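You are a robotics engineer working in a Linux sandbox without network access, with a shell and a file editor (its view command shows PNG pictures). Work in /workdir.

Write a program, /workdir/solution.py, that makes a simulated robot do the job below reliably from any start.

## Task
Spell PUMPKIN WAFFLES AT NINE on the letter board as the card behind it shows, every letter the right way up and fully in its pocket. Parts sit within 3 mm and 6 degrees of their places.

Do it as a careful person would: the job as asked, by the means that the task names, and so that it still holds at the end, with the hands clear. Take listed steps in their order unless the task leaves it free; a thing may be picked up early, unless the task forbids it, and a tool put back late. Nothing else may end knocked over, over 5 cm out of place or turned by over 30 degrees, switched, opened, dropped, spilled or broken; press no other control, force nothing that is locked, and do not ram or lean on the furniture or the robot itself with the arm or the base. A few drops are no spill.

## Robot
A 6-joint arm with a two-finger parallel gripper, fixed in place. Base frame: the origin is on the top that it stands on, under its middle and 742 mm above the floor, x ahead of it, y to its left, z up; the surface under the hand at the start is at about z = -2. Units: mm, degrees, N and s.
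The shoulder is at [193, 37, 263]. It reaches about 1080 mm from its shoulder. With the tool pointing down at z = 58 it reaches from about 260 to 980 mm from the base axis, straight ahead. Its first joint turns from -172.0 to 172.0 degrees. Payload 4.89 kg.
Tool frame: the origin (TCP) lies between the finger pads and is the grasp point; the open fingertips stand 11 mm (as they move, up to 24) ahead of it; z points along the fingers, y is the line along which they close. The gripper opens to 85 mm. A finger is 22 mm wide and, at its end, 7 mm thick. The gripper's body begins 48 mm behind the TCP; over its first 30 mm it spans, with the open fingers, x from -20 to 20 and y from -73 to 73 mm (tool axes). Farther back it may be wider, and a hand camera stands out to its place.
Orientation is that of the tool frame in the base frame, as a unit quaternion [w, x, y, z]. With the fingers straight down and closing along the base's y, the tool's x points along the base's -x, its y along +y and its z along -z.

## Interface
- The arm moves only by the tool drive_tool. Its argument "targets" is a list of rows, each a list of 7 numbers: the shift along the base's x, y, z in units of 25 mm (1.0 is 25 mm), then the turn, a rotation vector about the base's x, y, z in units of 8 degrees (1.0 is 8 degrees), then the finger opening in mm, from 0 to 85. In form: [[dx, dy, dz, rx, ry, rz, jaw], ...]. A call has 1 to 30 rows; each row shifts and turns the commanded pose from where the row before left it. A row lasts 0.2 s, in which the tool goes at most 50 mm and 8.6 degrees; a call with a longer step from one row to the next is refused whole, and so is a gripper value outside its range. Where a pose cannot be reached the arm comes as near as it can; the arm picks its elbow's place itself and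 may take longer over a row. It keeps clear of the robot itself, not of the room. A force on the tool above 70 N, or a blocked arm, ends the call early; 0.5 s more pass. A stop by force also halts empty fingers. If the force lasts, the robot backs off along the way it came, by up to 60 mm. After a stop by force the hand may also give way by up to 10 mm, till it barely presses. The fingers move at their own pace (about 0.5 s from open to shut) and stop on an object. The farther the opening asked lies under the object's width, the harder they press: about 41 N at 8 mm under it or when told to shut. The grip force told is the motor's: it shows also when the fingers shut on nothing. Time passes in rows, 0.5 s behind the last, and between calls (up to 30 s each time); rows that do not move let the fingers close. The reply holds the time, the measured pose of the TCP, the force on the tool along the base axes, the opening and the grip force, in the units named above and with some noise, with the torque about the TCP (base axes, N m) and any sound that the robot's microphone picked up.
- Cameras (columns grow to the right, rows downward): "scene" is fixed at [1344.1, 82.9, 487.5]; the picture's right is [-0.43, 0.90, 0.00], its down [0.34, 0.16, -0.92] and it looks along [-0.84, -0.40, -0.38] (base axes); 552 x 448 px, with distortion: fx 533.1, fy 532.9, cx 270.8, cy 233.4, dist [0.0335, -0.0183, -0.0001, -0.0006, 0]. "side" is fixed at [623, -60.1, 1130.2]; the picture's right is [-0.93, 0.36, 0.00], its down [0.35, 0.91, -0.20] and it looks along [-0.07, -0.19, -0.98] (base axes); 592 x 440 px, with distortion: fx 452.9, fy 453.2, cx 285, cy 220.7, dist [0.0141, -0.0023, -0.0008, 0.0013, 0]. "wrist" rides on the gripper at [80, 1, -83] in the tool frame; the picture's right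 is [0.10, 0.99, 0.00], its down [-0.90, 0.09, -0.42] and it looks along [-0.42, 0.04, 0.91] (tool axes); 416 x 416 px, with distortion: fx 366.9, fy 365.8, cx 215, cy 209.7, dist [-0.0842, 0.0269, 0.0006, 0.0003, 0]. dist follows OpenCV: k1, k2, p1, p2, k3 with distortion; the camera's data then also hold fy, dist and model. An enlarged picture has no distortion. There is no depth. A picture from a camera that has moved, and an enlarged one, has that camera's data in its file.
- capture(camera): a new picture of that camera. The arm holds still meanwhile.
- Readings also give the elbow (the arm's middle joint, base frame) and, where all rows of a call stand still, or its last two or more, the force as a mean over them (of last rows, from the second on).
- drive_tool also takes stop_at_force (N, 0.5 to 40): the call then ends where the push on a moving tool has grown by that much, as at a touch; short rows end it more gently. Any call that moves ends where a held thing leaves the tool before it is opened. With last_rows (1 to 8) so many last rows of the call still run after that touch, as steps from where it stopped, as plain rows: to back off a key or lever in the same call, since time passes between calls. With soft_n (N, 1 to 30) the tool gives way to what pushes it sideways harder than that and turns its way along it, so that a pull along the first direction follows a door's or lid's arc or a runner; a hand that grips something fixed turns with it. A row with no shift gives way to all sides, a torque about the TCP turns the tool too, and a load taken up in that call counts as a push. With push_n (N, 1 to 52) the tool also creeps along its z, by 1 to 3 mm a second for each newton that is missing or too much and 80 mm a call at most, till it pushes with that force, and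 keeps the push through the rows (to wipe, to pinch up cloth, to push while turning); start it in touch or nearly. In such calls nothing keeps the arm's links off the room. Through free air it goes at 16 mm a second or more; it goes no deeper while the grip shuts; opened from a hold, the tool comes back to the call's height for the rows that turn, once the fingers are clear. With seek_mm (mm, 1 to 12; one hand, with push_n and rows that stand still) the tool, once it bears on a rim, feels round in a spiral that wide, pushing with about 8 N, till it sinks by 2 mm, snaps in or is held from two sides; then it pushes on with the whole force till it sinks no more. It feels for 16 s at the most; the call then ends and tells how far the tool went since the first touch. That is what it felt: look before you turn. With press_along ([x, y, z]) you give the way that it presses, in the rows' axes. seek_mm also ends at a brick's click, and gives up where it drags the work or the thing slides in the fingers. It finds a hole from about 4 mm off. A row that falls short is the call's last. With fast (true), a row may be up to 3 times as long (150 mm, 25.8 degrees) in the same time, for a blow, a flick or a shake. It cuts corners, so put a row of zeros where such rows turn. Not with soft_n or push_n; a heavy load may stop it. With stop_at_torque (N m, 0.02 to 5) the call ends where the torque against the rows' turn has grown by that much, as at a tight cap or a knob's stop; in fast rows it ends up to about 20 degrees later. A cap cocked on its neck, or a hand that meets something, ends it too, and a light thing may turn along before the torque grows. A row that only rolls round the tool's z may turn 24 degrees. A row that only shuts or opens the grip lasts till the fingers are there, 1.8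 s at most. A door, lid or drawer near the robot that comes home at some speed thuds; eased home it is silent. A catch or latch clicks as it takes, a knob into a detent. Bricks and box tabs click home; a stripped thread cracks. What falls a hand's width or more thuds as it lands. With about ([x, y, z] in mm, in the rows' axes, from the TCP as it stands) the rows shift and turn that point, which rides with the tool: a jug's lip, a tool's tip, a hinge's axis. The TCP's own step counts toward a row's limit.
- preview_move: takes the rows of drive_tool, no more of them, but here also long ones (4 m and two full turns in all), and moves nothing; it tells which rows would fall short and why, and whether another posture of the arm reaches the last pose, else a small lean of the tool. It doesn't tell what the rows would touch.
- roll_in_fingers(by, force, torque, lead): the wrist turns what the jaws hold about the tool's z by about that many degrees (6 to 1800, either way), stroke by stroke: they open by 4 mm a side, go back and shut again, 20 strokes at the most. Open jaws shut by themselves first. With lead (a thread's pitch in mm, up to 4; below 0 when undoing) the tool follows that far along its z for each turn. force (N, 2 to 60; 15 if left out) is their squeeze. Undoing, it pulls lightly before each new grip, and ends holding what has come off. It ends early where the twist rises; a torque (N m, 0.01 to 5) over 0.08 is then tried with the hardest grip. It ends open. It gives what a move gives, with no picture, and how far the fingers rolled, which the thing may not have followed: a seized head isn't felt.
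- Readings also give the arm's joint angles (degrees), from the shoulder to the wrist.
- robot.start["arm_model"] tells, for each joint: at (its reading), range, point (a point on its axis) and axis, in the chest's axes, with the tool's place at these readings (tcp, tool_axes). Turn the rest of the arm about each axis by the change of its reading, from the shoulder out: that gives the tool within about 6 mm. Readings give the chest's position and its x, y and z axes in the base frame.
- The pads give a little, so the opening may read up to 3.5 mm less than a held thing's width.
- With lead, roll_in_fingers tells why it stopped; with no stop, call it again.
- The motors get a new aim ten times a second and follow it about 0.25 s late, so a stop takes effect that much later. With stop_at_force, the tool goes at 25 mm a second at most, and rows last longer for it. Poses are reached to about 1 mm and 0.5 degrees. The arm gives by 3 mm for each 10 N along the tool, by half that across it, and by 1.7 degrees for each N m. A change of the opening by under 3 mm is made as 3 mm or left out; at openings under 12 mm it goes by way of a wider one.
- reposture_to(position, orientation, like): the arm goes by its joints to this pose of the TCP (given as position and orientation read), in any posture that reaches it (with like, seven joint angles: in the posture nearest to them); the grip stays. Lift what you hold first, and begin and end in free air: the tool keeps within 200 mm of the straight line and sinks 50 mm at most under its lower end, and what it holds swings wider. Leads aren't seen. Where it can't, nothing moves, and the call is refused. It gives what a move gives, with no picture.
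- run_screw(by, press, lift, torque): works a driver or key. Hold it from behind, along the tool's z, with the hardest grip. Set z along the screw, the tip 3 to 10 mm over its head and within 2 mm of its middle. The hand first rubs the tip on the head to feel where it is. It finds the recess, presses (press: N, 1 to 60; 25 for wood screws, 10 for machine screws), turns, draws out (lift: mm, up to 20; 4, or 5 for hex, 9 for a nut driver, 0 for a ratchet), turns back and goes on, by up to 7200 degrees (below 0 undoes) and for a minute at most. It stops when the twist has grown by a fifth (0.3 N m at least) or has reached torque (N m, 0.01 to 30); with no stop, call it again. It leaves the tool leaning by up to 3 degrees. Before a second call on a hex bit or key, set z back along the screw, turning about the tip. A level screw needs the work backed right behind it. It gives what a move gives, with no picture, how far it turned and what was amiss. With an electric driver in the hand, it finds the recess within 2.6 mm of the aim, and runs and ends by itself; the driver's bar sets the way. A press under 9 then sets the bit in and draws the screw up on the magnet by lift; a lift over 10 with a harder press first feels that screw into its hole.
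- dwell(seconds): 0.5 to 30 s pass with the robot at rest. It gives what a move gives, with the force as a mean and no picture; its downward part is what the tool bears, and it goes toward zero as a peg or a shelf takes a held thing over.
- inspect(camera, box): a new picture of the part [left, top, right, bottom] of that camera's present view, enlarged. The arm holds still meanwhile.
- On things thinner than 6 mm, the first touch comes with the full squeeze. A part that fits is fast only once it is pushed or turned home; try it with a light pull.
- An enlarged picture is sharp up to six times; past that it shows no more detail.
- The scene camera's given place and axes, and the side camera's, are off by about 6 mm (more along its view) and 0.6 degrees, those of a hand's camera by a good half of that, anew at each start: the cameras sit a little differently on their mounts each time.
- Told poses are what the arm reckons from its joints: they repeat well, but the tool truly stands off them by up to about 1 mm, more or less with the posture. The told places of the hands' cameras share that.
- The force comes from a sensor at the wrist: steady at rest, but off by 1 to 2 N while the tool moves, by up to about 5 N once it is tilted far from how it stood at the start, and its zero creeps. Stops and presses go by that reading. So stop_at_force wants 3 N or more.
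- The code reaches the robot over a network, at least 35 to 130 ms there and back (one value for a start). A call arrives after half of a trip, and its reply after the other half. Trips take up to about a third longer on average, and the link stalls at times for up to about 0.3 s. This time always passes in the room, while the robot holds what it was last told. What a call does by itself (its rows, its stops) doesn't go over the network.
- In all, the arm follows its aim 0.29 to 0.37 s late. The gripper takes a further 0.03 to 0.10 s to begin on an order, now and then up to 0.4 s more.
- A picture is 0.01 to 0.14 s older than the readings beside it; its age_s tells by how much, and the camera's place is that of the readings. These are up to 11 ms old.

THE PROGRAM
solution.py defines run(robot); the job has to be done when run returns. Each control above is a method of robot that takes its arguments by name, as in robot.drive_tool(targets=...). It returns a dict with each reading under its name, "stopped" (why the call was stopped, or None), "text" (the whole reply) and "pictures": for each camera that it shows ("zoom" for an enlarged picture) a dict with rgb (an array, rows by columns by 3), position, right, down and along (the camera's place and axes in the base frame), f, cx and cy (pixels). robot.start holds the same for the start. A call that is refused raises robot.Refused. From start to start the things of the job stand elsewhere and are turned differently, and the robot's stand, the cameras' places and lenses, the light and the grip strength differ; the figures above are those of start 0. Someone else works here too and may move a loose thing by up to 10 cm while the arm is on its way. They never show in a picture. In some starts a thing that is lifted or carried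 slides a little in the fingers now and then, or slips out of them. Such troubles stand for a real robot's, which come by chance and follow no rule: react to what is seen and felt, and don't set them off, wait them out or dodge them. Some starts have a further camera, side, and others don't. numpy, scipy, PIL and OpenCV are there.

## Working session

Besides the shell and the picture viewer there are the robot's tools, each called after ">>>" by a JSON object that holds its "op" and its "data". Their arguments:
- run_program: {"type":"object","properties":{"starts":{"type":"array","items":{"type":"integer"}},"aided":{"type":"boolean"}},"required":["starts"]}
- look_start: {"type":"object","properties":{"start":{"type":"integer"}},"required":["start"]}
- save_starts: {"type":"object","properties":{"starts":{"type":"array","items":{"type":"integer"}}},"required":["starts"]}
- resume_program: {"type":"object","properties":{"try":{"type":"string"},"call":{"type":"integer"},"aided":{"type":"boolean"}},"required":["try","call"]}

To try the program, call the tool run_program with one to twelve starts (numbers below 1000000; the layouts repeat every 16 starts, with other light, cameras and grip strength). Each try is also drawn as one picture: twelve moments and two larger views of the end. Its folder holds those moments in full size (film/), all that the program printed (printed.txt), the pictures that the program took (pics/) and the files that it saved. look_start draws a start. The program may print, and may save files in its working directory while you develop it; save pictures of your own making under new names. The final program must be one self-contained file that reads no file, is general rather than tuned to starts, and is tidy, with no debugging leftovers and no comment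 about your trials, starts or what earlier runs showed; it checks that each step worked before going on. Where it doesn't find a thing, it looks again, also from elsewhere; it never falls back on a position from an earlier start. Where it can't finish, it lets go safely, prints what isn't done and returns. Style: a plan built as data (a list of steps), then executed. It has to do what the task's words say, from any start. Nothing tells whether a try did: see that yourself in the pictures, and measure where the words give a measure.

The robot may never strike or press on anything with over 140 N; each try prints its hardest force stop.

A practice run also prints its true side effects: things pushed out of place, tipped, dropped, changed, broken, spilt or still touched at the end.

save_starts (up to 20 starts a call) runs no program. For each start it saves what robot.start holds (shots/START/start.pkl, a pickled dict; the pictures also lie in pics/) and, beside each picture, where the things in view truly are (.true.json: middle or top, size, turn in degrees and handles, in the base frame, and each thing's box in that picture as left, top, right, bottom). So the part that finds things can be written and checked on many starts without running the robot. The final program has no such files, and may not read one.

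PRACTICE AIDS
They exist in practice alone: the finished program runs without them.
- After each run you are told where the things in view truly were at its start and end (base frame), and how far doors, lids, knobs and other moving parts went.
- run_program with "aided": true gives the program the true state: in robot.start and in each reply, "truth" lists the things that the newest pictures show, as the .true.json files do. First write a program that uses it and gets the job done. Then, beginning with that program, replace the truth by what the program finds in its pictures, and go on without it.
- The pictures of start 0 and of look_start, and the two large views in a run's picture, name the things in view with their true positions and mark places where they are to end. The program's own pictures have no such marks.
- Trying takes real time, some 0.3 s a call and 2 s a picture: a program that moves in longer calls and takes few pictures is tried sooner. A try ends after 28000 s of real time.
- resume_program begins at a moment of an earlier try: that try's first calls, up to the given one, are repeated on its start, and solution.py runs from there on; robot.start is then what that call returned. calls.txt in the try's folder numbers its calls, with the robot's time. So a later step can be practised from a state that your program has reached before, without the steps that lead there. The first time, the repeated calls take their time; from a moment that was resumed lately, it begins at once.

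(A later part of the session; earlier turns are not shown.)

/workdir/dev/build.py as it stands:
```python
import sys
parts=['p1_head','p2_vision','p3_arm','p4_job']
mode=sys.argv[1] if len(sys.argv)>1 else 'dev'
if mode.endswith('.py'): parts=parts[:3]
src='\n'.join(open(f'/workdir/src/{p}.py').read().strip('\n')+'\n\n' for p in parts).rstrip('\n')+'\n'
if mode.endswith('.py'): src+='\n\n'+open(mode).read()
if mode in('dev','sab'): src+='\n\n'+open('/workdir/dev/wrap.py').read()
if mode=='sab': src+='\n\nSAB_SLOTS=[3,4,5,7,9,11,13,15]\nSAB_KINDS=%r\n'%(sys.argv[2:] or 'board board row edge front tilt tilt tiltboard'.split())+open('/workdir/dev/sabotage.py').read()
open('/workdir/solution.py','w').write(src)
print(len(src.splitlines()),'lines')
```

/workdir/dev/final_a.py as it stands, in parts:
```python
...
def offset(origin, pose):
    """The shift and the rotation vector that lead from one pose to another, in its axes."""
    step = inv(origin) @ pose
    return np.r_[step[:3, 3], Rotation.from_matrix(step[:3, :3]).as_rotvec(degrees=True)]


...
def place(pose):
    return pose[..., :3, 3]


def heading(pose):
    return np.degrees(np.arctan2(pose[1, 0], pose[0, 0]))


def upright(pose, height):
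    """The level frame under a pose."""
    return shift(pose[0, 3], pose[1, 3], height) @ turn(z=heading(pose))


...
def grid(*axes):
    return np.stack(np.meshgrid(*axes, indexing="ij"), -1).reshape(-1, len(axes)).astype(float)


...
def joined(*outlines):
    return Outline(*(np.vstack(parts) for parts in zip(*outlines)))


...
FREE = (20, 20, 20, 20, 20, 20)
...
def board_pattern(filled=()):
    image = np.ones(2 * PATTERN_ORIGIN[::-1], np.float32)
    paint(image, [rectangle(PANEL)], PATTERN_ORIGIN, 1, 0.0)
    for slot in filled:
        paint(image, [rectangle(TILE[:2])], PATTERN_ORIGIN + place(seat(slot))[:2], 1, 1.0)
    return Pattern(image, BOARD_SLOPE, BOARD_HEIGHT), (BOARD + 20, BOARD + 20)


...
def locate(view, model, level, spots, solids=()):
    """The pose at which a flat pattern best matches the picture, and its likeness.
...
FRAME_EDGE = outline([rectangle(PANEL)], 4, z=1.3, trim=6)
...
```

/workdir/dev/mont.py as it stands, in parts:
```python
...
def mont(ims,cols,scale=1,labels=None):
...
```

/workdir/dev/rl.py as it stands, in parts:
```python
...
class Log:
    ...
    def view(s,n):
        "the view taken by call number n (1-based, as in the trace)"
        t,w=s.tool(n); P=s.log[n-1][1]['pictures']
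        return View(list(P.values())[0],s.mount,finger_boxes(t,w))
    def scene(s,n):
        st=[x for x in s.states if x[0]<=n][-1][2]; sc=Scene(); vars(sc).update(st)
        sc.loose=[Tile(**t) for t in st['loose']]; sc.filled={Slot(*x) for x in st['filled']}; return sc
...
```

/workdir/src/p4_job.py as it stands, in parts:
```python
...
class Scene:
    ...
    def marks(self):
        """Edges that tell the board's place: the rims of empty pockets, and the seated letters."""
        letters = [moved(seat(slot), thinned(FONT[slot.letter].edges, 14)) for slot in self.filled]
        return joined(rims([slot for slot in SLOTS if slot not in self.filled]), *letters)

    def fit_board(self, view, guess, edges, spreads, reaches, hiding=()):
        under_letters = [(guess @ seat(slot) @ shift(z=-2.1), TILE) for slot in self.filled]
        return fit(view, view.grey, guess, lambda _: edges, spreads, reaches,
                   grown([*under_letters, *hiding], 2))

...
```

>>> {"op": "run_program", "data": {"starts": [160,177,194,211,228,245,262,279]}}

```text
start 160: the program ran to its end; ended at 671 s after 385 calls; force stops 1, the hardest at 70 N; side effects: none; picture: runs/021_start160/film.png
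truly, at the start (base frame, mm): letter p tile middle [810.0, -227.0, 7.0], turned 83.0 degrees; letter u tile middle [348.0, -514.0, 7.0], turned -58.0 degrees; letter m tile middle [354.0, -78.0, 7.0], turned -111.0 degrees; letter p tile middle [264.0, -178.0, 7.0], turned 111.0 degrees; letter k tile middle [462.0, -201.0, 7.0], turned -170.0 degrees; letter i tile middle [421.0, -530.0, 7.0], turned -57.0 degrees; letter n tile middle [107.0, -436.0, 7.0], turned 53.0 degrees; letter w tile middle [182.0, -231.0, 7.0], turned 16.0 degrees; letter a tile middle [779.0, -362.0, 7.0], turned -67.0 degrees; letter f tile middle [719.0, -547.0, 7.0], turned -171.0 degrees; letter f tile middle [234.0, -380.0, 7.0], turned -5.0 degrees; letter l tile middle [675.0, -634.0, 7.0], turned -34.0 degrees; letter e tile middle [308.0, -323.0, 7.0], turned 73.0 degrees; letter s tile middle [116.0, -557.0, 7.0], turned -169.0 degrees; letter a tile middle [726.0, -453.0, 7.0], turned -82.0 degrees; letter t tile middle [170.0, -158.0, 7.0], turned -10.0 degrees
truly, at the end (base frame, mm): letter p tile middle [600.0, -455.0, 64.0], turned 170.0 degrees; letter u tile middle [562.0, -449.0, 64.0], turned 170.0 degrees; letter m tile middle [525.0, -442.0, 64.0], turned 170.0 degrees; letter p tile middle [487.0, -436.0, 64.0], turned 170.0 degrees; letter k tile middle [450.0, -429.0, 64.0], turned 170.0 degrees; letter i tile middle [413.0, -423.0, 64.0], turned 170.0 degrees; letter n tile middle [435.0, -294.0, 36.0], turned 170.0 degrees; letter w tile middle [610.0, -391.0, 50.0], turned 170.0 degrees; letter a tile middle [622.0, -326.0, 36.0], turned 170.0 degrees; letter f tile middle [536.0, -378.0, 50.0], turned 170.0 degrees; letter f tile middle [498.0, -371.0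, 50.0], turned 170.0 degrees; letter l tile middle [461.0, -365.0, 50.0], turned 170.0 degrees; letter e tile middle [398.0, -287.0, 36.0], turned 170.0 degrees; letter s tile middle [386.0, -352.0, 50.0], turned 170.0 degrees; letter a tile middle [574.0, -385.0, 50.0], turned 170.0 degrees; letter t tile middle [585.0, -320.0, 36.0], turned 170.0 degrees
Done.

start 177: the program ran to its end; ended at 817 s after 469 calls; force stops 1, the hardest at 70 N; side effects: none; picture: runs/021_start177/film.png
truly, at the start (base frame, mm): letter p tile middle [784.0, -220.0, 2.0], turned -138.0 degrees; letter u tile middle [276.0, -63.0, 2.0], turned 24.0 degrees; letter m tile middle [870.0, -143.0, 2.0], turned -105.0 degrees; letter p tile middle [730.0, -522.0, 2.0], turned -81.0 degrees; letter k tile middle [786.0, -309.0, 2.0], turned -2.0 degrees; letter i tile middle [414.0, 182.0, 2.0], turned 41.0 degrees; letter n tile middle [566.0, 115.0, 2.0], turned -40.0 degrees; letter w tile middle [605.0, -429.0, 2.0], turned -164.0 degrees; letter a tile middle [493.0, -354.0, 2.0], turned 26.0 degrees; letter f tile middle [381.0, 66.0, 2.0], turned -60.0 degrees; letter f tile middle [950.0, -174.0, 2.0], turned 174.0 degrees; letter l tile middle [365.0, 301.0, 2.0], turned -20.0 degrees; letter e tile middle [850.0, -259.0, 2.0], turned -131.0 degrees; letter s tile middle [318.0, 227.0, 2.0], turned -35.0 degrees; letter a tile middle [336.0, 135.0, 2.0], turned -120.0 degrees; letter t tile middle [620.0, -508.0, 2.0], turned 51.0 degrees
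truly, at the end (base frame, mm): letter p tile middle [600.0, -64.0, 60.0], turned -47.0 degrees; letter u tile middle [548.0, -9.0, 60.0], turned -47.0 degrees; letter m tile middle [573.0, -36.0, 60.0], turned -47.0 degrees; letter p tile middle [522.0, 19.0, 60.0], turned -47.0 degrees; letter k tile middle [625.0, -91.0, 60.0], turned -47.0 degrees; letter i tile middle [530.0, -181.0, 32.0], turned -47.0 degrees; letter n tile middle [556.0, -209.0, 32.0], turned -47.0 degrees; letter w tile middle [474.0, -26.0, 46.0], turned -47.0 degrees; letter a tile middle [500.0, -54.0, 46.0], turned -47.0 degrees; letter f tile middle [525.0, -81.0, 46.0], turned -47.0 degrees; letter f tile middle [552.0, -109.0, 46.0], turned -47.0 degrees; letter l tile middle [578.0, -137.0, 46.0], turned -47.0 degrees; letter e tile middle [604.0, -164.0, 46.0], turned -47.0 degrees; letter s tile middle [630.0, -192.0, 46.0], turned -47.0 degrees; letter a tile middle [426.0, -71.0, 32.0], turned -47.0 degrees; letter t tile middle [452.0, -98.0, 32.0], turned -47.0 degrees
Setback in 'put E in row 3, pocket 7': the E slipped out of the fingers
Done.

start 194: the program ran to its end; ended at 702 s after 417 calls; force stops 0; side effects: none; picture: runs/021_start194/film.png
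truly, at the start (base frame, mm): letter p tile middle [700.0, -398.0, 4.0], turned 10.0 degrees; letter u tile middle [529.0, 221.0, 4.0], turned 116.0 degrees; letter m tile middle [1004.0, -177.0, 4.0], turned -19.0 degrees; letter p tile middle [725.0, -219.0, 4.0], turned 79.0 degrees; letter k tile middle [350.0, 93.0, 4.0], turned 32.0 degrees; letter i tile middle [470.0, 212.0, 4.0], turned 14.0 degrees; letter n tile middle [223.0, 102.0, 4.0], turned -132.0 degrees; letter w tile middle [467.0, 131.0, 4.0], turned -112.0 degrees; letter a tile middle [348.0, -34.0, 4.0], turned -136.0 degrees; letter f tile middle [922.0, -245.0, 4.0], turned -77.0 degrees; letter f tile middle [643.0, -291.0, 4.0], turned -36.0 degrees; letter l tile middle [789.0, -234.0, 4.0], turned 39.0 degrees; letter e tile middle [939.0, -389.0, 4.0], turned 154.0 degrees; letter s tile middle [345.0, 168.0, 4.0], turned 27.0 degrees; letter a tile middle [546.0, 144.0, 4.0], turned -112.0 degrees; letter t tile middle [244.0, 285.0, 4.0], turned 51.0 degrees
truly, at the end (base frame, mm): letter p tile middle [498.0, 16.0, 62.0], turned -39.0 degrees; letter u tile middle [527.0, -8.0, 62.0], turned -39.0 degrees; letter m tile middle [556.0, -33.0, 62.0], turned -40.0 degrees; letter p tile middle [586.0, -57.0, 62.0], turned -39.0 degrees; letter k tile middle [615.0, -81.0, 62.0], turned -40.0 degrees; letter i tile middle [531.0, -182.0, 34.0], turned -40.0 degrees; letter n tile middle [560.0, -206.0, 34.0], turned -40.0 degrees; letter w tile middle [456.0, -34.0, 48.0], turned -39.0 degrees; letter a tile middle [485.0, -59.0, 48.0], turned -40.0 degrees; letter f tile middle [543.0, -107.0, 48.0], turned -40.0 degrees; letter f tile middle [514.0, -83.0, 48.0], turned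 -40.0 degrees; letter l tile middle [572.0, -131.0, 48.0], turned -40.0 degrees; letter e tile middle [589.0, -230.0, 34.0], turned -40.0 degrees; letter s tile middle [631.0, -180.0, 48.0], turned -40.0 degrees; letter a tile middle [414.0, -85.0, 34.0], turned -40.0 degrees; letter t tile middle [443.0, -109.0, 34.0], turned -40.0 degrees
Setback in 'put F in row 2, pocket 3': the F slipped out of the fingers
Done.

start 211: the program ran to its end; ended at 664 s after 383 calls; force stops 0; side effects: none; picture: runs/021_start211/film.png
truly, at the start (base frame, mm): letter p tile middle [102.0, -441.0, 1.0], turned 104.0 degrees; letter u tile middle [393.0, -292.0, 1.0], turned -67.0 degrees; letter m tile middle [209.0, -241.0, 1.0], turned 16.0 degrees; letter p tile middle [940.0, -286.0, 1.0], turned 94.0 degrees; letter k tile middle [723.0, -52.0, 1.0], turned 153.0 degrees; letter i tile middle [343.0, -542.0, 1.0], turned -135.0 degrees; letter n tile middle [379.0, 20.0, 1.0], turned 122.0 degrees; letter w tile middle [637.0, -90.0, 1.0], turned -109.0 degrees; letter a tile middle [537.0, -76.0, 1.0], turned 37.0 degrees; letter f tile middle [183.0, -389.0, 1.0], turned -65.0 degrees; letter f tile middle [1069.0, -265.0, 1.0], turned 22.0 degrees; letter l tile middle [841.0, -501.0, 1.0], turned 35.0 degrees; letter e tile middle [612.0, -486.0, 1.0], turned -92.0 degrees; letter s tile middle [734.0, -423.0, 1.0], turned -111.0 degrees; letter a tile middle [347.0, -81.0, 1.0], turned 37.0 degrees; letter t tile middle [529.0, -458.0, 1.0], turned 3.0 degrees
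truly, at the end (base frame, mm): letter p tile middle [717.0, -329.0, 59.0], turned -173.0 degrees; letter u tile middle [679.0, -333.0, 59.0], turned -173.0 degrees; letter m tile middle [642.0, -337.0, 59.0], turned -173.0 degrees; letter p tile middle [604.0, -341.0, 59.0], turned -173.0 degrees; letter k tile middle [566.0, -346.0, 59.0], turned -174.0 degrees; letter i tile middle [528.0, -350.0, 59.0], turned -173.0 degrees; letter n tile middle [588.0, -211.0, 31.0], turned -173.0 degrees; letter w tile middle [709.0, -263.0, 45.0], turned -173.0 degrees; letter a tile middle [672.0, -267.0, 45.0], turned -173.0 degrees; letter f tile middle [633.0, -272.0, 45.0], turned -173.0 degrees; letter f tile middle [596.0, -276.0, 45.0], turned -173.0 degrees; letter l tile middle [558.0, -281.0, 45.0], turned -173.0 degrees; letter e tile middle [476.0, -225.0, 31.0], turned -174.0 degrees; letter s tile middle [482.0, -289.0, 45.0], turned -173.0 degrees; letter a tile middle [702.0, -198.0, 31.0], turned -173.0 degrees; letter t tile middle [664.0, -202.0, 31.0], turned -173.0 degrees
Done.

start 228: the program ran to its end; ended at 772 s after 439 calls; force stops 0; side effects: none; picture: runs/021_start228/film.png
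truly, at the start (base frame, mm): letter p tile middle [508.0, -45.0, 2.0], turned 84.0 degrees; letter u tile middle [626.0, -646.0, 2.0], turned -69.0 degrees; letter m tile middle [540.0, -674.0, 2.0], turned 71.0 degrees; letter p tile middle [458.0, -784.0, 2.0], turned 96.0 degrees; letter k tile middle [409.0, -134.0, 2.0], turned -17.0 degrees; letter i tile middle [389.0, 14.0, 2.0], turned 160.0 degrees; letter n tile middle [291.0, -647.0, 2.0], turned 33.0 degrees; letter w tile middle [487.0, -615.0, 2.0], turned -48.0 degrees; letter a tile middle [225.0, -834.0, 2.0], turned 80.0 degrees; letter f tile middle [460.0, -946.0, 2.0], turned 121.0 degrees; letter f tile middle [214.0, -197.0, 2.0], turned -109.0 degrees; letter l tile middle [166.0, -634.0, 2.0], turned 164.0 degrees; letter e tile middle [586.0, -476.0, 2.0], turned -27.0 degrees; letter s tile middle [171.0, -305.0, 2.0], turned -74.0 degrees; letter a tile middle [502.0, -168.0, 2.0], turned 147.0 degrees; letter t tile middle [290.0, -837.0, 2.0], turned 101.0 degrees
truly, at the end (base frame, mm): letter p tile middle [461.0, -412.0, 59.0], turned -77.0 degrees; letter u tile middle [444.0, -338.0, 59.0], turned -77.0 degrees; letter m tile middle [452.0, -374.0, 59.0], turned -77.0 degrees; letter p tile middle [435.0, -301.0, 59.0], turned -77.0 degrees; letter k tile middle [470.0, -448.0, 59.0], turned -77.0 degrees; letter i tile middle [479.0, -486.0, 59.0], turned -77.0 degrees; letter n tile middle [333.0, -441.0, 32.0], turned -77.0 degrees; letter w tile middle [371.0, -316.0, 45.0], turned -77.0 degrees; letter a tile middle [380.0, -353.0, 45.0], turned -77.0 degrees; letter f tile middle [388.0, -389.0, 45.0], turned -77.0 degrees; letter f tile middle [397.0, -426.0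, 46.0], turned -77.0 degrees; letter l tile middle [406.0, -463.0, 45.0], turned -77.0 degrees; letter e tile middle [415.0, -500.0, 45.0], turned -77.0 degrees; letter s tile middle [423.0, -537.0, 45.0], turned -77.0 degrees; letter a tile middle [307.0, -331.0, 32.0], turned -77.0 degrees; letter t tile middle [316.0, -368.0, 32.0], turned -77.0 degrees
Done.

start 245: the program ran to its end; ended at 655 s after 371 calls; force stops 0; side effects: none; picture: runs/021_start245/film.png
truly, at the start (base frame, mm): letter p tile middle [262.0, 269.0, 2.0], turned -16.0 degrees; letter u tile middle [780.0, -262.0, 2.0], turned -110.0 degrees; letter m tile middle [755.0, -185.0, 2.0], turned -121.0 degrees; letter p tile middle [581.0, -355.0, 2.0], turned -82.0 degrees; letter k tile middle [376.0, 104.0, 2.0], turned 107.0 degrees; letter i tile middle [971.0, -142.0, 2.0], turned 35.0 degrees; letter n tile middle [338.0, 35.0, 2.0], turned 92.0 degrees; letter w tile middle [631.0, 11.0, 2.0], turned -100.0 degrees; letter a tile middle [486.0, -292.0, 2.0], turned -41.0 degrees; letter f tile middle [509.0, 244.0, 2.0], turned -136.0 degrees; letter f tile middle [180.0, -112.0, 2.0], turned 136.0 degrees; letter l tile middle [877.0, -197.0, 2.0], turned 23.0 degrees; letter e tile middle [783.0, -108.0, 2.0], turned 24.0 degrees; letter s tile middle [413.0, -345.0, 2.0], turned -103.0 degrees; letter a tile middle [717.0, -47.0, 2.0], turned -91.0 degrees; letter t tile middle [406.0, -237.0, 2.0], turned 56.0 degrees
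truly, at the end (base frame, mm): letter p tile middle [568.0, -74.0, 60.0], turned -38.0 degrees; letter u tile middle [507.0, -27.0, 60.0], turned -38.0 degrees; letter m tile middle [537.0, -50.0, 60.0], turned -38.0 degrees; letter p tile middle [478.0, -4.0, 60.0], turned -38.0 degrees; letter k tile middle [598.0, -97.0, 60.0], turned -38.0 degrees; letter i tile middle [518.0, -200.0, 32.0], turned -38.0 degrees; letter n tile middle [548.0, -224.0, 32.0], turned -38.0 degrees; letter w tile middle [437.0, -56.0, 46.0], turned -38.0 degrees; letter a tile middle [398.0, -108.0, 32.0], turned -38.0 degrees; letter f tile middle [498.0, -102.0, 46.0], turned -38.0 degrees; letter f tile middle [527.0, -125.0, 46.0], turned -38.0 degrees; letter l tile middle [558.0, -149.0, 46.0], turned -38.0 degrees; letter e tile middle [588.0, -172.0, 46.0], turned -38.0 degrees; letter s tile middle [618.0, -195.0, 46.0], turned -38.0 degrees; letter a tile middle [467.0, -79.0, 46.0], turned -38.0 degrees; letter t tile middle [428.0, -132.0, 32.0], turned -38.0 degrees
Setback in 'put T in row 3, pocket 2': the fingers did not get hold of its tile
Done.

start 262: the program ran to its end; ended at 99 s after 59 calls; force stops 0; side effects: none; picture: runs/021_start262/film.png
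truly, at the start (base frame, mm): letter p tile middle [504.0, 170.0, 1.0], turned 52.0 degrees; letter u tile middle [510.0, -353.0, 1.0], turned 62.0 degrees; letter m tile middle [1017.0, -307.0, 1.0], turned -165.0 degrees; letter p tile middle [465.0, 329.0, 1.0], turned 89.0 degrees; letter k tile middle [697.0, -570.0, 1.0], turned 19.0 degrees; letter i tile middle [864.0, -416.0, 1.0], turned -148.0 degrees; letter n tile middle [712.0, -488.0, 1.0], turned -138.0 degrees; letter w tile middle [444.0, 98.0, 1.0], turned -9.0 degrees; letter a tile middle [919.0, -78.0, 1.0], turned 37.0 degrees; letter f tile middle [613.0, -334.0, 1.0], turned -17.0 degrees; letter f tile middle [503.0, 46.0, 1.0], turned 161.0 degrees; letter l tile middle [568.0, 219.0, 1.0], turned 78.0 degrees; letter e tile middle [422.0, -298.0, 1.0], turned 103.0 degrees; letter s tile middle [437.0, 196.0, 1.0], turned 62.0 degrees; letter a tile middle [662.0, 108.0, 1.0], turned -110.0 degrees; letter t tile middle [701.0, -340.0, 1.0], turned -174.0 degrees
truly, at the end (base frame, mm): letter p tile middle [504.0, 170.0, 1.0], turned 52.0 degrees; letter u tile middle [510.0, -353.0, 1.0], turned 62.0 degrees; letter m tile middle [1017.0, -307.0, 1.0], turned -165.0 degrees; letter p tile middle [465.0, 329.0, 1.0], turned 89.0 degrees; letter k tile middle [697.0, -570.0, 1.0], turned 19.0 degrees; letter i tile middle [864.0, -416.0, 1.0], turned -148.0 degrees; letter n tile middle [712.0, -488.0, 1.0], turned -138.0 degrees; letter w tile middle [444.0, 98.0, 1.0], turned -9.0 degrees; letter a tile middle [919.0, -78.0, 1.0], turned 37.0 degrees; letter f tile middle [613.0, -334.0, 1.0], turned -17.0 degrees; letter f tile middle [503.0, 46.0, 1.0], turned 161.0 degrees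; letter l tile middle [568.0, 219.0, 1.0], turned 78.0 degrees; letter e tile middle [422.0, -298.0, 1.0], turned 103.0 degrees; letter s tile middle [437.0, 196.0, 1.0], turned 62.0 degrees; letter a tile middle [662.0, 108.0, 1.0], turned -110.0 degrees; letter t tile middle [701.0, -340.0, 1.0], turned -174.0 degrees
Setback in 'calibrate the hand camera': too few pictures show the board
Setback in 'calibrate the hand camera': too few pictures show the board
Setback in 'calibrate the hand camera': too few pictures show the board
Not done: put P in row 1, pocket 1; put U in row 1, pocket 2; put M in row 1, pocket 3; put P in row 1, pocket 4; put K in row 1, pocket 5; put I in row 1, pocket 6; put N in row 1, pocket 7; put W in row 2, pocket 1; put A in row 2, pocket 2; put F in row 2, pocket 3; put F in row 2, pocket 4; put L in row 2, pocket 5; put E in row 2, pocket 6; put S in row 2, pocket 7; put A in row 3, pocket 1; put T in row 3, pocket 2; put N in row 3, pocket 4; put I in row 3, pocket 5; put N in row 3, pocket 6; put E in row 3, pocket 7; check the board

start 279: the program ran to its end; ended at 715 s after 412 calls; force stops 0; side effects: none; picture: runs/021_start279/film.png
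truly, at the start (base frame, mm): letter p tile middle [942.0, -185.0, 5.0], turned -31.0 degrees; letter u tile middle [367.0, -56.0, 5.0], turned 60.0 degrees; letter m tile middle [525.0, 47.0, 5.0], turned -150.0 degrees; letter p tile middle [697.0, -634.0, 5.0], turned 0.0 degrees; letter k tile middle [1005.0, -289.0, 5.0], turned 113.0 degrees; letter i tile middle [306.0, -151.0, 5.0], turned 115.0 degrees; letter n tile middle [313.0, 155.0, 5.0], turned -42.0 degrees; letter w tile middle [437.0, -534.0, 5.0], turned 27.0 degrees; letter a tile middle [901.0, -412.0, 5.0], turned 91.0 degrees; letter f tile middle [462.0, -413.0, 5.0], turned -125.0 degrees; letter f tile middle [746.0, -403.0, 5.0], turned 145.0 degrees; letter l tile middle [283.0, 230.0, 5.0], turned -129.0 degrees; letter e tile middle [605.0, -433.0, 5.0], turned -10.0 degrees; letter s tile middle [772.0, -545.0, 5.0], turned 9.0 degrees; letter a tile middle [383.0, 88.0, 5.0], turned -25.0 degrees; letter t tile middle [647.0, -527.0, 5.0], turned -22.0 degrees
truly, at the end (base frame, mm): letter p tile middle [597.0, -149.0, 62.0], turned -41.0 degrees; letter u tile middle [540.0, -99.0, 63.0], turned -41.0 degrees; letter m tile middle [568.0, -124.0, 62.0], turned -41.0 degrees; letter p tile middle [511.0, -74.0, 62.0], turned -41.0 degrees; letter k tile middle [625.0, -174.0, 62.0], turned -41.0 degrees; letter i tile middle [539.0, -273.0, 35.0], turned -41.0 degrees; letter n tile middle [682.0, -224.0, 63.0], turned -41.0 degrees; letter w tile middle [468.0, -123.0, 48.0], turned -41.0 degrees; letter a tile middle [424.0, -172.0, 35.0], turned -41.0 degrees; letter f tile middle [524.0, -174.0, 48.0], turned -41.0 degrees; letter f tile middle [553.0, -199.0, 48.0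], turned -41.0 degrees; letter l tile middle [582.0, -224.0, 49.0], turned -41.0 degrees; letter e tile middle [610.0, -249.0, 48.0], turned -41.0 degrees; letter s tile middle [639.0, -274.0, 49.0], turned -41.0 degrees; letter a tile middle [496.0, -148.0, 49.0], turned -41.0 degrees; letter t tile middle [453.0, -198.0, 35.0], turned -41.0 degrees
Done.
```

```bash
cd /workdir/runs && ls 021_start262 021_start262/pics | head -70 | tr '\n' ' '; head -5 021_start160/calls.txt; grep -n -i "stop" 021_start160/calls.txt | head -5; cd ../dev; cat mont.py; python3 - <<'E'
import glob,cv2
from mont import mont
F=sorted(glob.glob('../runs/021_start262/pics/*wrist*.png'))[:15]
mont([cv2.imread(f)[...,::-1] for f in F],5,.75,labels=[f.split('/')[-1][:4] for f in F])
E
```

```text
021_start262: calls.txt film film.png pics printed.txt solution.py  021_start262/pics: 000_scene.json 000_scene.png 000_side.json 000_side.png 000_wrist.json 000_wrist.png 001_wrist.json 001_wrist.png 002_scene.json 002_scene.png 004_wrist.json 004_wrist.png 007_wrist.json 007_wrist.png 010_wrist.json 010_wrist.png 012_wrist.json 012_wrist.png 015_wrist.json 015_wrist.png 017_wrist.json 017_wrist.png 020_wrist.json 020_wrist.png 022_wrist.json 022_wrist.png 025_wrist.json 025_wrist.png 027_wrist.json 027_wrist.png 030_wrist.json 030_wrist.png 032_wrist.json 032_wrist.png 035_wrist.json 035_wrist.png 037_wrist.json 037_wrist.png 040_wrist.json 040_wrist.png 042_wrist.json 042_wrist.png 045_wrist.json 045_wrist.png 047_wrist.json 047_wrist.png 050_wrist.json 050_wrist.png 052_wrist.json 052_wrist.png 055_wrist.json 055_wrist.png 057_wrist.json 057_wrist.png 060_wrist.json 060_wrist.png 062_wrist.json 062_wrist.png 065_wrist.json 065_wrist.png 067_wrist.json 1 0.1 s capture
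2 0.2 s capture
3 4.9 s drive_tool
4 5.0 s capture
5 7.9 s drive_tool
import sys,pickle,numpy as np,cv2
def mont(ims,cols,scale=1,labels=None):
    ims=[cv2.resize(i,None,fx=scale,fy=scale,interpolation=cv2.INTER_CUBIC if scale>1 else cv2.INTER_AREA) if scale!=1 else i for i in ims]
    ims=[np.dstack([i]*3) if i.ndim==2 else i for i in ims]
    h=max(i.shape[0] for i in ims); w=max(i.shape[1] for i in ims)
    M=np.zeros((h*((len(ims)+cols-1)//cols),w*cols,3),np.uint8)
    for k,i in enumerate(ims):
        M[k//cols*h:k//cols*h+i.shape[0],k%cols*w:k%cols*w+i.shape[1]]=i
        cv2.putText(M,str(labels[k] if labels else k),(k%cols*w+3,k//cols*h+14),0,.5,(255,0,0),1,cv2.LINE_AA)
    cv2.imwrite('/workdir/dev/m.png',M[...,::-1])
if __name__=='__main__':
    L=pickle.load(open(sys.argv[1]+'/log.pkl','rb'))
    P=[(k,p['rgb']) for k,(t,r) in enumerate(L) if t!='start' for p in r.get('pictures',{}).values()]
    if len(sys.argv)>3: P=P[int(sys.argv[2]):int(sys.argv[3])]
    mont([p for k,p in P],int(sys.argv[4]) if len(sys.argv)>4 else 5,labels=[k for k,p in P])
```

View /workdir/dev/m.png

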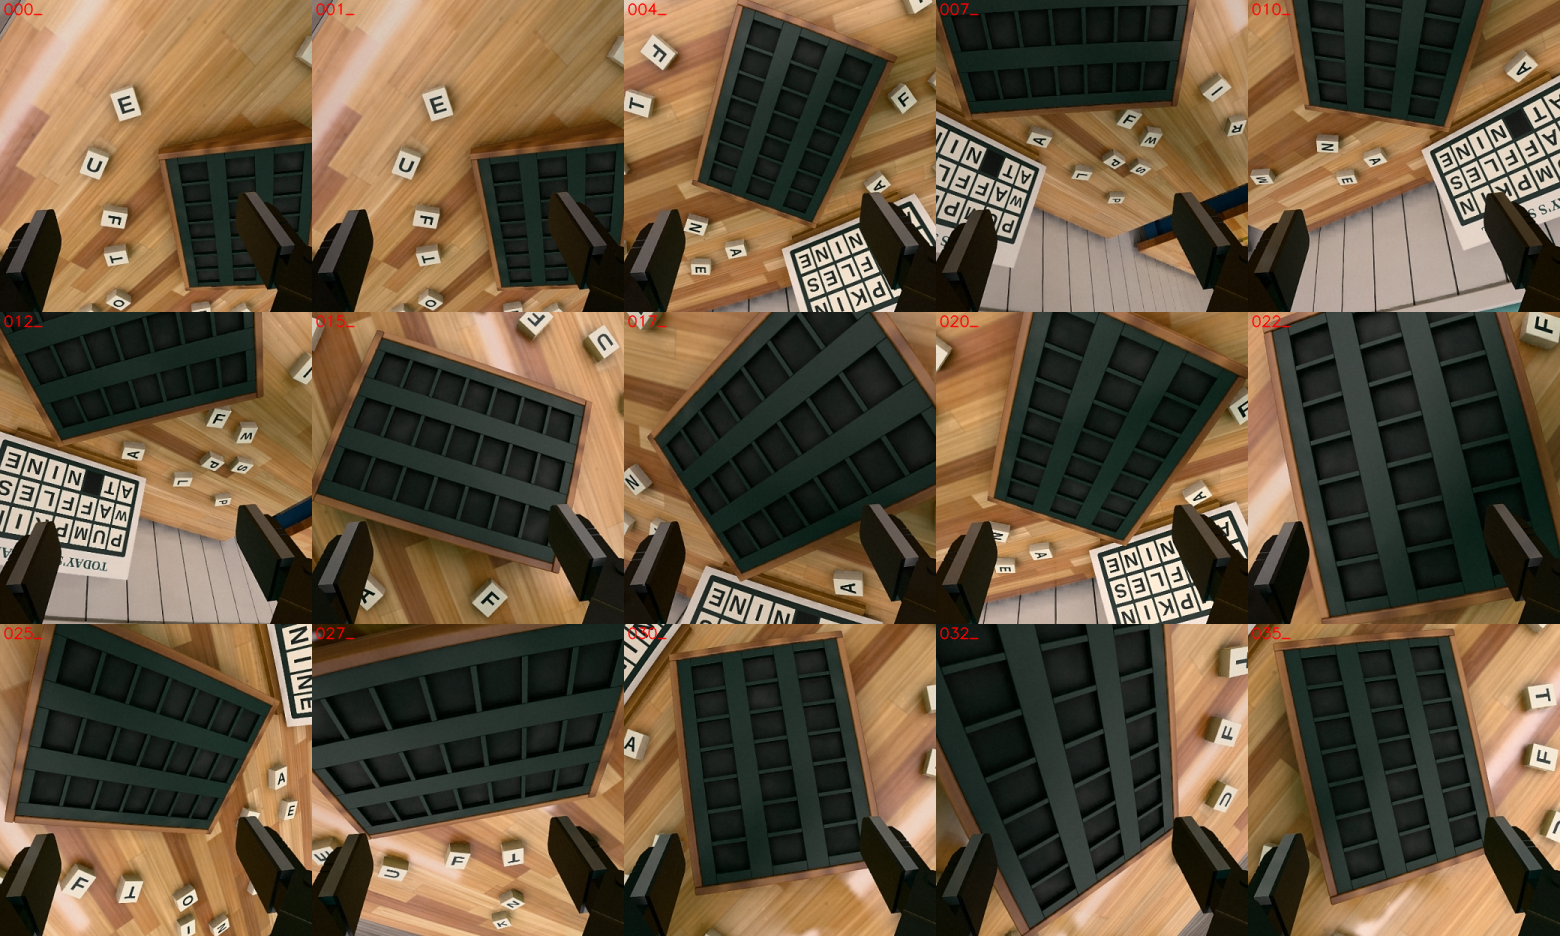

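```bash
cd /workdir && python3 dev/build.py dev
```

```text
1881 lines
```

>>> {"op": "run_program", "data": {"starts": [262,160,177]}}

```text
start 262: the program ran to its end; ended at 99 s after 59 calls; force stops 0; side effects: none; picture: runs/022_start262/film.png
truly, at the start (base frame, mm): letter p tile middle [504.0, 170.0, 1.0], turned 52.0 degrees; letter u tile middle [510.0, -353.0, 1.0], turned 62.0 degrees; letter m tile middle [1017.0, -307.0, 1.0], turned -165.0 degrees; letter p tile middle [465.0, 329.0, 1.0], turned 89.0 degrees; letter k tile middle [697.0, -570.0, 1.0], turned 19.0 degrees; letter i tile middle [864.0, -416.0, 1.0], turned -148.0 degrees; letter n tile middle [712.0, -488.0, 1.0], turned -138.0 degrees; letter w tile middle [444.0, 98.0, 1.0], turned -9.0 degrees; letter a tile middle [919.0, -78.0, 1.0], turned 37.0 degrees; letter f tile middle [613.0, -334.0, 1.0], turned -17.0 degrees; letter f tile middle [503.0, 46.0, 1.0], turned 161.0 degrees; letter l tile middle [568.0, 219.0, 1.0], turned 78.0 degrees; letter e tile middle [422.0, -298.0, 1.0], turned 103.0 degrees; letter s tile middle [437.0, 196.0, 1.0], turned 62.0 degrees; letter a tile middle [662.0, 108.0, 1.0], turned -110.0 degrees; letter t tile middle [701.0, -340.0, 1.0], turned -174.0 degrees
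truly, at the end (base frame, mm): letter p tile middle [504.0, 170.0, 1.0], turned 52.0 degrees; letter u tile middle [510.0, -353.0, 1.0], turned 62.0 degrees; letter m tile middle [1017.0, -307.0, 1.0], turned -165.0 degrees; letter p tile middle [465.0, 329.0, 1.0], turned 89.0 degrees; letter k tile middle [697.0, -570.0, 1.0], turned 19.0 degrees; letter i tile middle [864.0, -416.0, 1.0], turned -148.0 degrees; letter n tile middle [712.0, -488.0, 1.0], turned -138.0 degrees; letter w tile middle [444.0, 98.0, 1.0], turned -9.0 degrees; letter a tile middle [919.0, -78.0, 1.0], turned 37.0 degrees; letter f tile middle [613.0, -334.0, 1.0], turned -17.0 degrees; letter f tile middle [503.0, 46.0, 1.0], turned 161.0 degrees; letter l tile middle [568.0, 219.0, 1.0], turned 78.0 degrees; letter e tile middle [422.0, -298.0, 1.0], turned 103.0 degrees; letter s tile middle [437.0, 196.0, 1.0], turned 62.0 degrees; letter a tile middle [662.0, 108.0, 1.0], turned -110.0 degrees; letter t tile middle [701.0, -340.0, 1.0], turned -174.0 degrees
Setback in 'calibrate the hand camera': too few pictures show the board
Setback in 'calibrate the hand camera': too few pictures show the board
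Setback in 'calibrate the hand camera': too few pictures show the board
Not done: put P in row 1, pocket 1; put U in row 1, pocket 2; put M in row 1, pocket 3; put P in row 1, pocket 4; put K in row 1, pocket 5; put I in row 1, pocket 6; put N in row 1, pocket 7; put W in row 2, pocket 1; put A in row 2, pocket 2; put F in row 2, pocket 3; put F in row 2, pocket 4; put L in row 2, pocket 5; put E in row 2, pocket 6; put S in row 2, pocket 7; put A in row 3, pocket 1; put T in row 3, pocket 2; put N in row 3, pocket 4; put I in row 3, pocket 5; put N in row 3, pocket 6; put E in row 3, pocket 7; check the board

start 160: the program ran to its end; ended at 693 s after 398 calls; force stops 0; side effects: none; picture: runs/022_start160/film.png
truly, at the start (base frame, mm): letter p tile middle [810.0, -227.0, 7.0], turned 83.0 degrees; letter u tile middle [348.0, -514.0, 7.0], turned -58.0 degrees; letter m tile middle [354.0, -78.0, 7.0], turned -111.0 degrees; letter p tile middle [264.0, -178.0, 7.0], turned 111.0 degrees; letter k tile middle [462.0, -201.0, 7.0], turned -170.0 degrees; letter i tile middle [421.0, -530.0, 7.0], turned -57.0 degrees; letter n tile middle [107.0, -436.0, 7.0], turned 53.0 degrees; letter w tile middle [182.0, -231.0, 7.0], turned 16.0 degrees; letter a tile middle [779.0, -362.0, 7.0], turned -67.0 degrees; letter f tile middle [719.0, -547.0, 7.0], turned -171.0 degrees; letter f tile middle [234.0, -380.0, 7.0], turned -5.0 degrees; letter l tile middle [675.0, -634.0, 7.0], turned -34.0 degrees; letter e tile middle [308.0, -323.0, 7.0], turned 73.0 degrees; letter s tile middle [116.0, -557.0, 7.0], turned -169.0 degrees; letter a tile middle [726.0, -453.0, 7.0], turned -82.0 degrees; letter t tile middle [170.0,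 -158.0, 7.0], turned -10.0 degrees
truly, at the end (base frame, mm): letter p tile middle [600.0, -456.0, 64.0], turned 170.0 degrees; letter u tile middle [562.0, -449.0, 64.0], turned 170.0 degrees; letter m tile middle [525.0, -442.0, 64.0], turned 170.0 degrees; letter p tile middle [487.0, -436.0, 64.0], turned 170.0 degrees; letter k tile middle [450.0, -429.0, 64.0], turned 170.0 degrees; letter i tile middle [413.0, -423.0, 64.0], turned 170.0 degrees; letter n tile middle [435.0, -294.0, 36.0], turned 170.0 degrees; letter w tile middle [611.0, -391.0, 50.0], turned 170.0 degrees; letter a tile middle [622.0, -326.0, 36.0], turned 170.0 degrees; letter f tile middle [537.0, -378.0, 50.0], turned 170.0 degrees; letter f tile middle [498.0, -371.0, 50.0], turned 170.0 degrees; letter l tile middle [462.0, -365.0, 50.0], turned 170.0 degrees; letter e tile middle [398.0, -287.0, 36.0], turned 170.0 degrees; letter s tile middle [386.0, -352.0, 50.0], turned 170.0 degrees; letter a tile middle [573.0, -384.0, 50.0], turned 170.0 degrees; letter t tile middle [585.0, -320.0, 36.0], turned 170.0 degrees
Setback in 'put P in row 1, pocket 4': the fingers did not get hold of its tile
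Done.

start 177: the program ran to its end; ended at 622 s after 365 calls; force stops 0; side effects: none; picture: runs/022_start177/film.png
truly, at the start (base frame, mm): letter p tile middle [784.0, -220.0, 2.0], turned -138.0 degrees; letter u tile middle [276.0, -63.0, 2.0], turned 24.0 degrees; letter m tile middle [870.0, -143.0, 2.0], turned -105.0 degrees; letter p tile middle [730.0, -522.0, 2.0], turned -81.0 degrees; letter k tile middle [786.0, -309.0, 2.0], turned -2.0 degrees; letter i tile middle [414.0, 182.0, 2.0], turned 41.0 degrees; letter n tile middle [566.0, 115.0, 2.0], turned -40.0 degrees; letter w tile middle [605.0, -429.0, 2.0], turned -164.0 degrees; letter a tile middle [493.0, -354.0, 2.0], turned 26.0 degrees; letter f tile middle [381.0, 66.0, 2.0], turned -60.0 degrees; letter f tile middle [950.0, -174.0, 2.0], turned 174.0 degrees; letter l tile middle [365.0, 301.0, 2.0], turned -20.0 degrees; letter e tile middle [850.0, -259.0, 2.0], turned -131.0 degrees; letter s tile middle [318.0, 227.0, 2.0], turned -35.0 degrees; letter a tile middle [336.0, 135.0, 2.0], turned -120.0 degrees; letter t tile middle [620.0, -508.0, 2.0], turned 51.0 degrees
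truly, at the end (base frame, mm): letter p tile middle [522.0, 19.0, 60.0], turned -47.0 degrees; letter u tile middle [547.0, -9.0, 60.0], turned -47.0 degrees; letter m tile middle [573.0, -36.0, 60.0], turned -47.0 degrees; letter p tile middle [599.0, -64.0, 60.0], turned -47.0 degrees; letter k tile middle [626.0, -91.0, 60.0], turned -47.0 degrees; letter i tile middle [530.0, -181.0, 32.0], turned -47.0 degrees; letter n tile middle [557.0, -209.0, 32.0], turned -47.0 degrees; letter w tile middle [474.0, -26.0, 46.0], turned -47.0 degrees; letter a tile middle [500.0, -54.0, 46.0], turned -47.0 degrees; letter f tile middle [526.0, -81.0, 46.0], turned -47.0 degrees; letter f tile middle [552.0, -109.0, 46.0], turned -47.0 degrees; letter l tile middle [578.0, -137.0, 46.0], turned -47.0 degrees; letter e tile middle [604.0, -164.0, 46.0], turned -47.0 degrees; letter s tile middle [630.0, -191.0, 46.0], turned -47.0 degrees; letter a tile middle [426.0, -71.0, 32.0], turned -47.0 degrees; letter t tile middle [452.0, -99.0, 32.0], turned -47.0 degrees
Setback in 'put M in row 1, pocket 3': the M slipped out of the fingers
Done.
```

```bash
cd /workdir && head -44 runs/022_start262/trace.txt | cut -c1-160; grep -n -B5 -A3 "passed its limit" runs/022_start1*/trace.txt | cut -c18-230
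```

```text
[1] == STEP find the board cpu 0
[2] locate [ 635.07 -131.85   50.5 ] 8.5 score 0.92
[4] locate [ 626.18 -129.48   50.5 ] 9.2 score 0.89
[4] spot_board support 0.70 err 0.28
[4] locate [ 627.09 -117.59   50.5 ] -172.7 score 0.87
[4] spot_board support 0.29 err 0.51
[4] == STEP find the card cpu 2
[6] locate [787.68 114.06  90.3 ] -40.2 score 0.67
[6] == STEP find the wall cpu 5
[10] locate_wall card at [-98.   3.] score 0.148
[10] == STEP calibrate the hand camera cpu 7
[12] locate [ 635.71 -122.36   50.5 ] 8.6 score 0.86
[12] spot_board support 0.62 err 0.21
[14] locate [ 618.75 -127.83   50.5 ] 7.7 score 0.89
[14] spot_board support 0.27 err 0.46
[16] locate [ 616.58 -134.73   50.5 ] 10.4 score 0.88
[16] spot_board support 0.31 err 0.44
[18] locate [ 619.05 -124.81   50.5 ] 8.9 score 0.83
[18] spot_board support 0.34 err 0.43
[20] locate [ 619.91 -118.45   50.5 ] 10.4 score 0.88
[20] spot_board support 0.98 err 0.17
[22] locate [ 629.19 -108.24   50.5 ] 8.7 score 0.84
[22] spot_board support 0.23 err 0.47
[24] locate [ 631.43 -123.12   50.5 ] 10.7 score 0.90
[24] spot_board support 0.99 err 0.20
[26] locate [ 648.49 -111.9    50.5 ] 11.6 score 0.84
[26] spot_board support 0.36 err 0.45
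[28] locate [ 631.42 -118.67   50.5 ] 10.1 score 0.88
[28] spot_board support 0.39 err 0.47
[30] locate [ 636.77 -114.     50.5 ] 9.6 score 0.85
[30] spot_board support 0.36 err 0.44
[32] locate [ 621.78 -116.35   50.5 ] 9.6 score 0.82
[32] spot_board support 0.99 err 0.17
[34] locate [ 625.73 -118.88   50.5 ] 6.5 score 0.89
[34] spot_board support 0.31 err 0.44
[36] locate [ 611.89 -126.25   50.5 ] 9.1 score 0.90
[36] spot_board support 0.36 err 0.43
[38] locate [ 613.21 -130.3    50.5 ] 8.6 score 0.88
[38] spot_board support 0.23 err 0.50
[40] locate [ 633.89 -123.49   50.5 ] 7.8 score 0.88
[40] spot_board support 0.98 err 0.22
[42] locate [ 648.28 -117.19   50.5 ] 13.5 score 0.83
[42] spot_board support 0.33 err 0.52
[44] locate [ 633.67 -124.37   50.5 ] 10.6 score 0.86
```

```bash
cd /workdir/dev && python3 - <<'E'
from rl import *
L=Log('22_262'); sc=L.scene(12); print(place(sc.board),offset(upright(sc.board,0),sc.board))
for n in (4,12,14,16,18,20,22,24,26):
    v=L.view(n); best=None
    near = np.linspace(-30, 30, 11); g=sc.board
    spots = grid(near, near, np.linspace(-30, 30, 9)) + (*place(g)[:2], heading(g))
    p0,_=locate(v,board_pattern(),0,spots)
    p1=sc.fit_board(v,p0,FRAME_EDGE,(20,20,.1,.02,.02,5),(18,9)).pose
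    out=[]
    for dz in (0,-10,-20):
        p,_=locate(v,board_pattern(),dz,spots)
        p=sc.fit_board(v,p,FRAME_EDGE,(20,20,.1,.02,.02,5),(18,9)).pose
        r=sc.fit_board(v,p,joined(FRAME_EDGE,sc.marks()),FREE,(5,3,1.5,1)); out.append(r)
    r=max(out,key=lambda r:r.support)
    print(n,[round(float(o.support),2) for o in out],place(r.pose),'loc',offset(r.pose,p0),'st1',offset(r.pose,p1))
E
for s in 160 177; do awk '{printf "%s", ($4=="capture"?"C":($4=="inspect"?"Z":"d"))}' ../runs/021_start$s/calls.txt; echo; done
```

```text
[ 628.75 -130.18   35.28] [-0.    0.   35.28 12.49 -0.96  0.11]
4 [0.71, 1.0, 1.0] [ 628.74 -129.91   34.14] loc [-2.6   3.98 15.88  0.58 -0.03  0.75] st1 [ 0.28  3.01 14.89  0.58  0.01 -0.18]
12 [0.62, 0.99, 0.99] [ 634.27 -128.99   35.64] loc [ 2.49  9.21 13.27  0.38  0.32 -0.05] st1 [-4.69 -0.15 11.96  0.43  0.34  0.06]
14 [0.27, 0.97, 0.97] [ 633.04 -129.86   35.63] loc [-13.81   6.97  13.78   0.47  -0.03  -0.67] st1 [-12.33   6.13  12.84   0.49  -0.01  -0.18]
16 [0.31, 0.99, 0.99] [ 630.73 -127.83   33.57] loc [-15.02  -1.32  17.52   0.52   0.36   2.11] st1 [-17.09   3.57  16.65   0.51   0.4   -0.2 ]
18 [0.34, 0.95, 0.95] [ 623.17 -128.4    36.13] loc [-3.58  6.98 13.22  0.36 -0.12  0.28] st1 [-5.19  5.51 11.84  0.39 -0.12  0.22]
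20 [0.98, 0.98, 0.98] [ 628.23 -123.47   33.74] loc [-7.6   9.52 15.07  0.05 -0.01  1.93] st1 [-3.14  3.7  13.18  0.12  0.07 -2.18]
22 [0.23, 0.99, 0.99] [ 626.36 -126.64   34.13] loc [ 5.41 20.86 12.25 -0.22 -0.14  0.35] st1 [ 0.64 18.77 11.58 -0.21 -0.12 -0.13]
24 [0.99, 0.99, 0.99] [ 634.3  -121.01   37.16] loc [-3.1   1.18 13.41 -0.11  0.67  2.05] st1 [-5.72  0.03 11.41 -0.11  0.72  0.21]
26 [0.36, 0.98, 0.97] [ 629.91 -126.46   33.94] loc [20.63 14.88 13.58 -0.24  0.99  2.92] st1 [17.85 12.28 12.52 -0.2   0.94  1.19]
CCdCdCdCdCdCdCdCdCdCdCdCdCddCdCdCdCdCdCdCdCdCdCdddddCdddddCdCdddddCdddddCdCdddddCdddddCdCdddddCdddddCdCdddddCdddddCdCZdddddCdddddCdCZdddddCdddddCdCddddddCdddddCdCdddddCdddddCdCdddddCdddddCdCdddddCdddddCdCdddddCdddddCdCdddddCdddddCdCdddddCdddddCdCdddddCdddddCdCdddddCdddddCdddddCdddddCdCZdddddCdddddCddCZdddddCdddddCZdddddCdddddCdCZdddddCdddddCdCdddddCdddddCddddddCdddddddddCdddddCdCdCd
CCdCdCdCdCdCdCdCdCdCdCdCdCddCdCdCdCdCdCdCdCdCdCdCdCdddddCdddddCdCdddddCdddddCdCdddddCdddddCdCdddddCdddddddddCdddddddddddCdCdddddCdddddCdCZdddddCdddddCdCZdddddCdddddCdCdddddCdddddCdCdddddCdddddCdCdddddCdddddddddCdddddCdCdddddCdddddCdCdddddCdddddCdCdddddCdCdddddCdddddCdCdddddCdddddCddddddddCdCdddddCdddddCdCdddddCdddddCdCdddddCdddddCdCZdddddCdddddCdCZdddddCdddddCdCZdddddCdddddCZdddddCdddddCddCdddddddCdCdCdCdCdCdCdCdCdCdddddCdddddCdCdCdCdCdddddCdddddCddddddCdddddCdCdCd
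```

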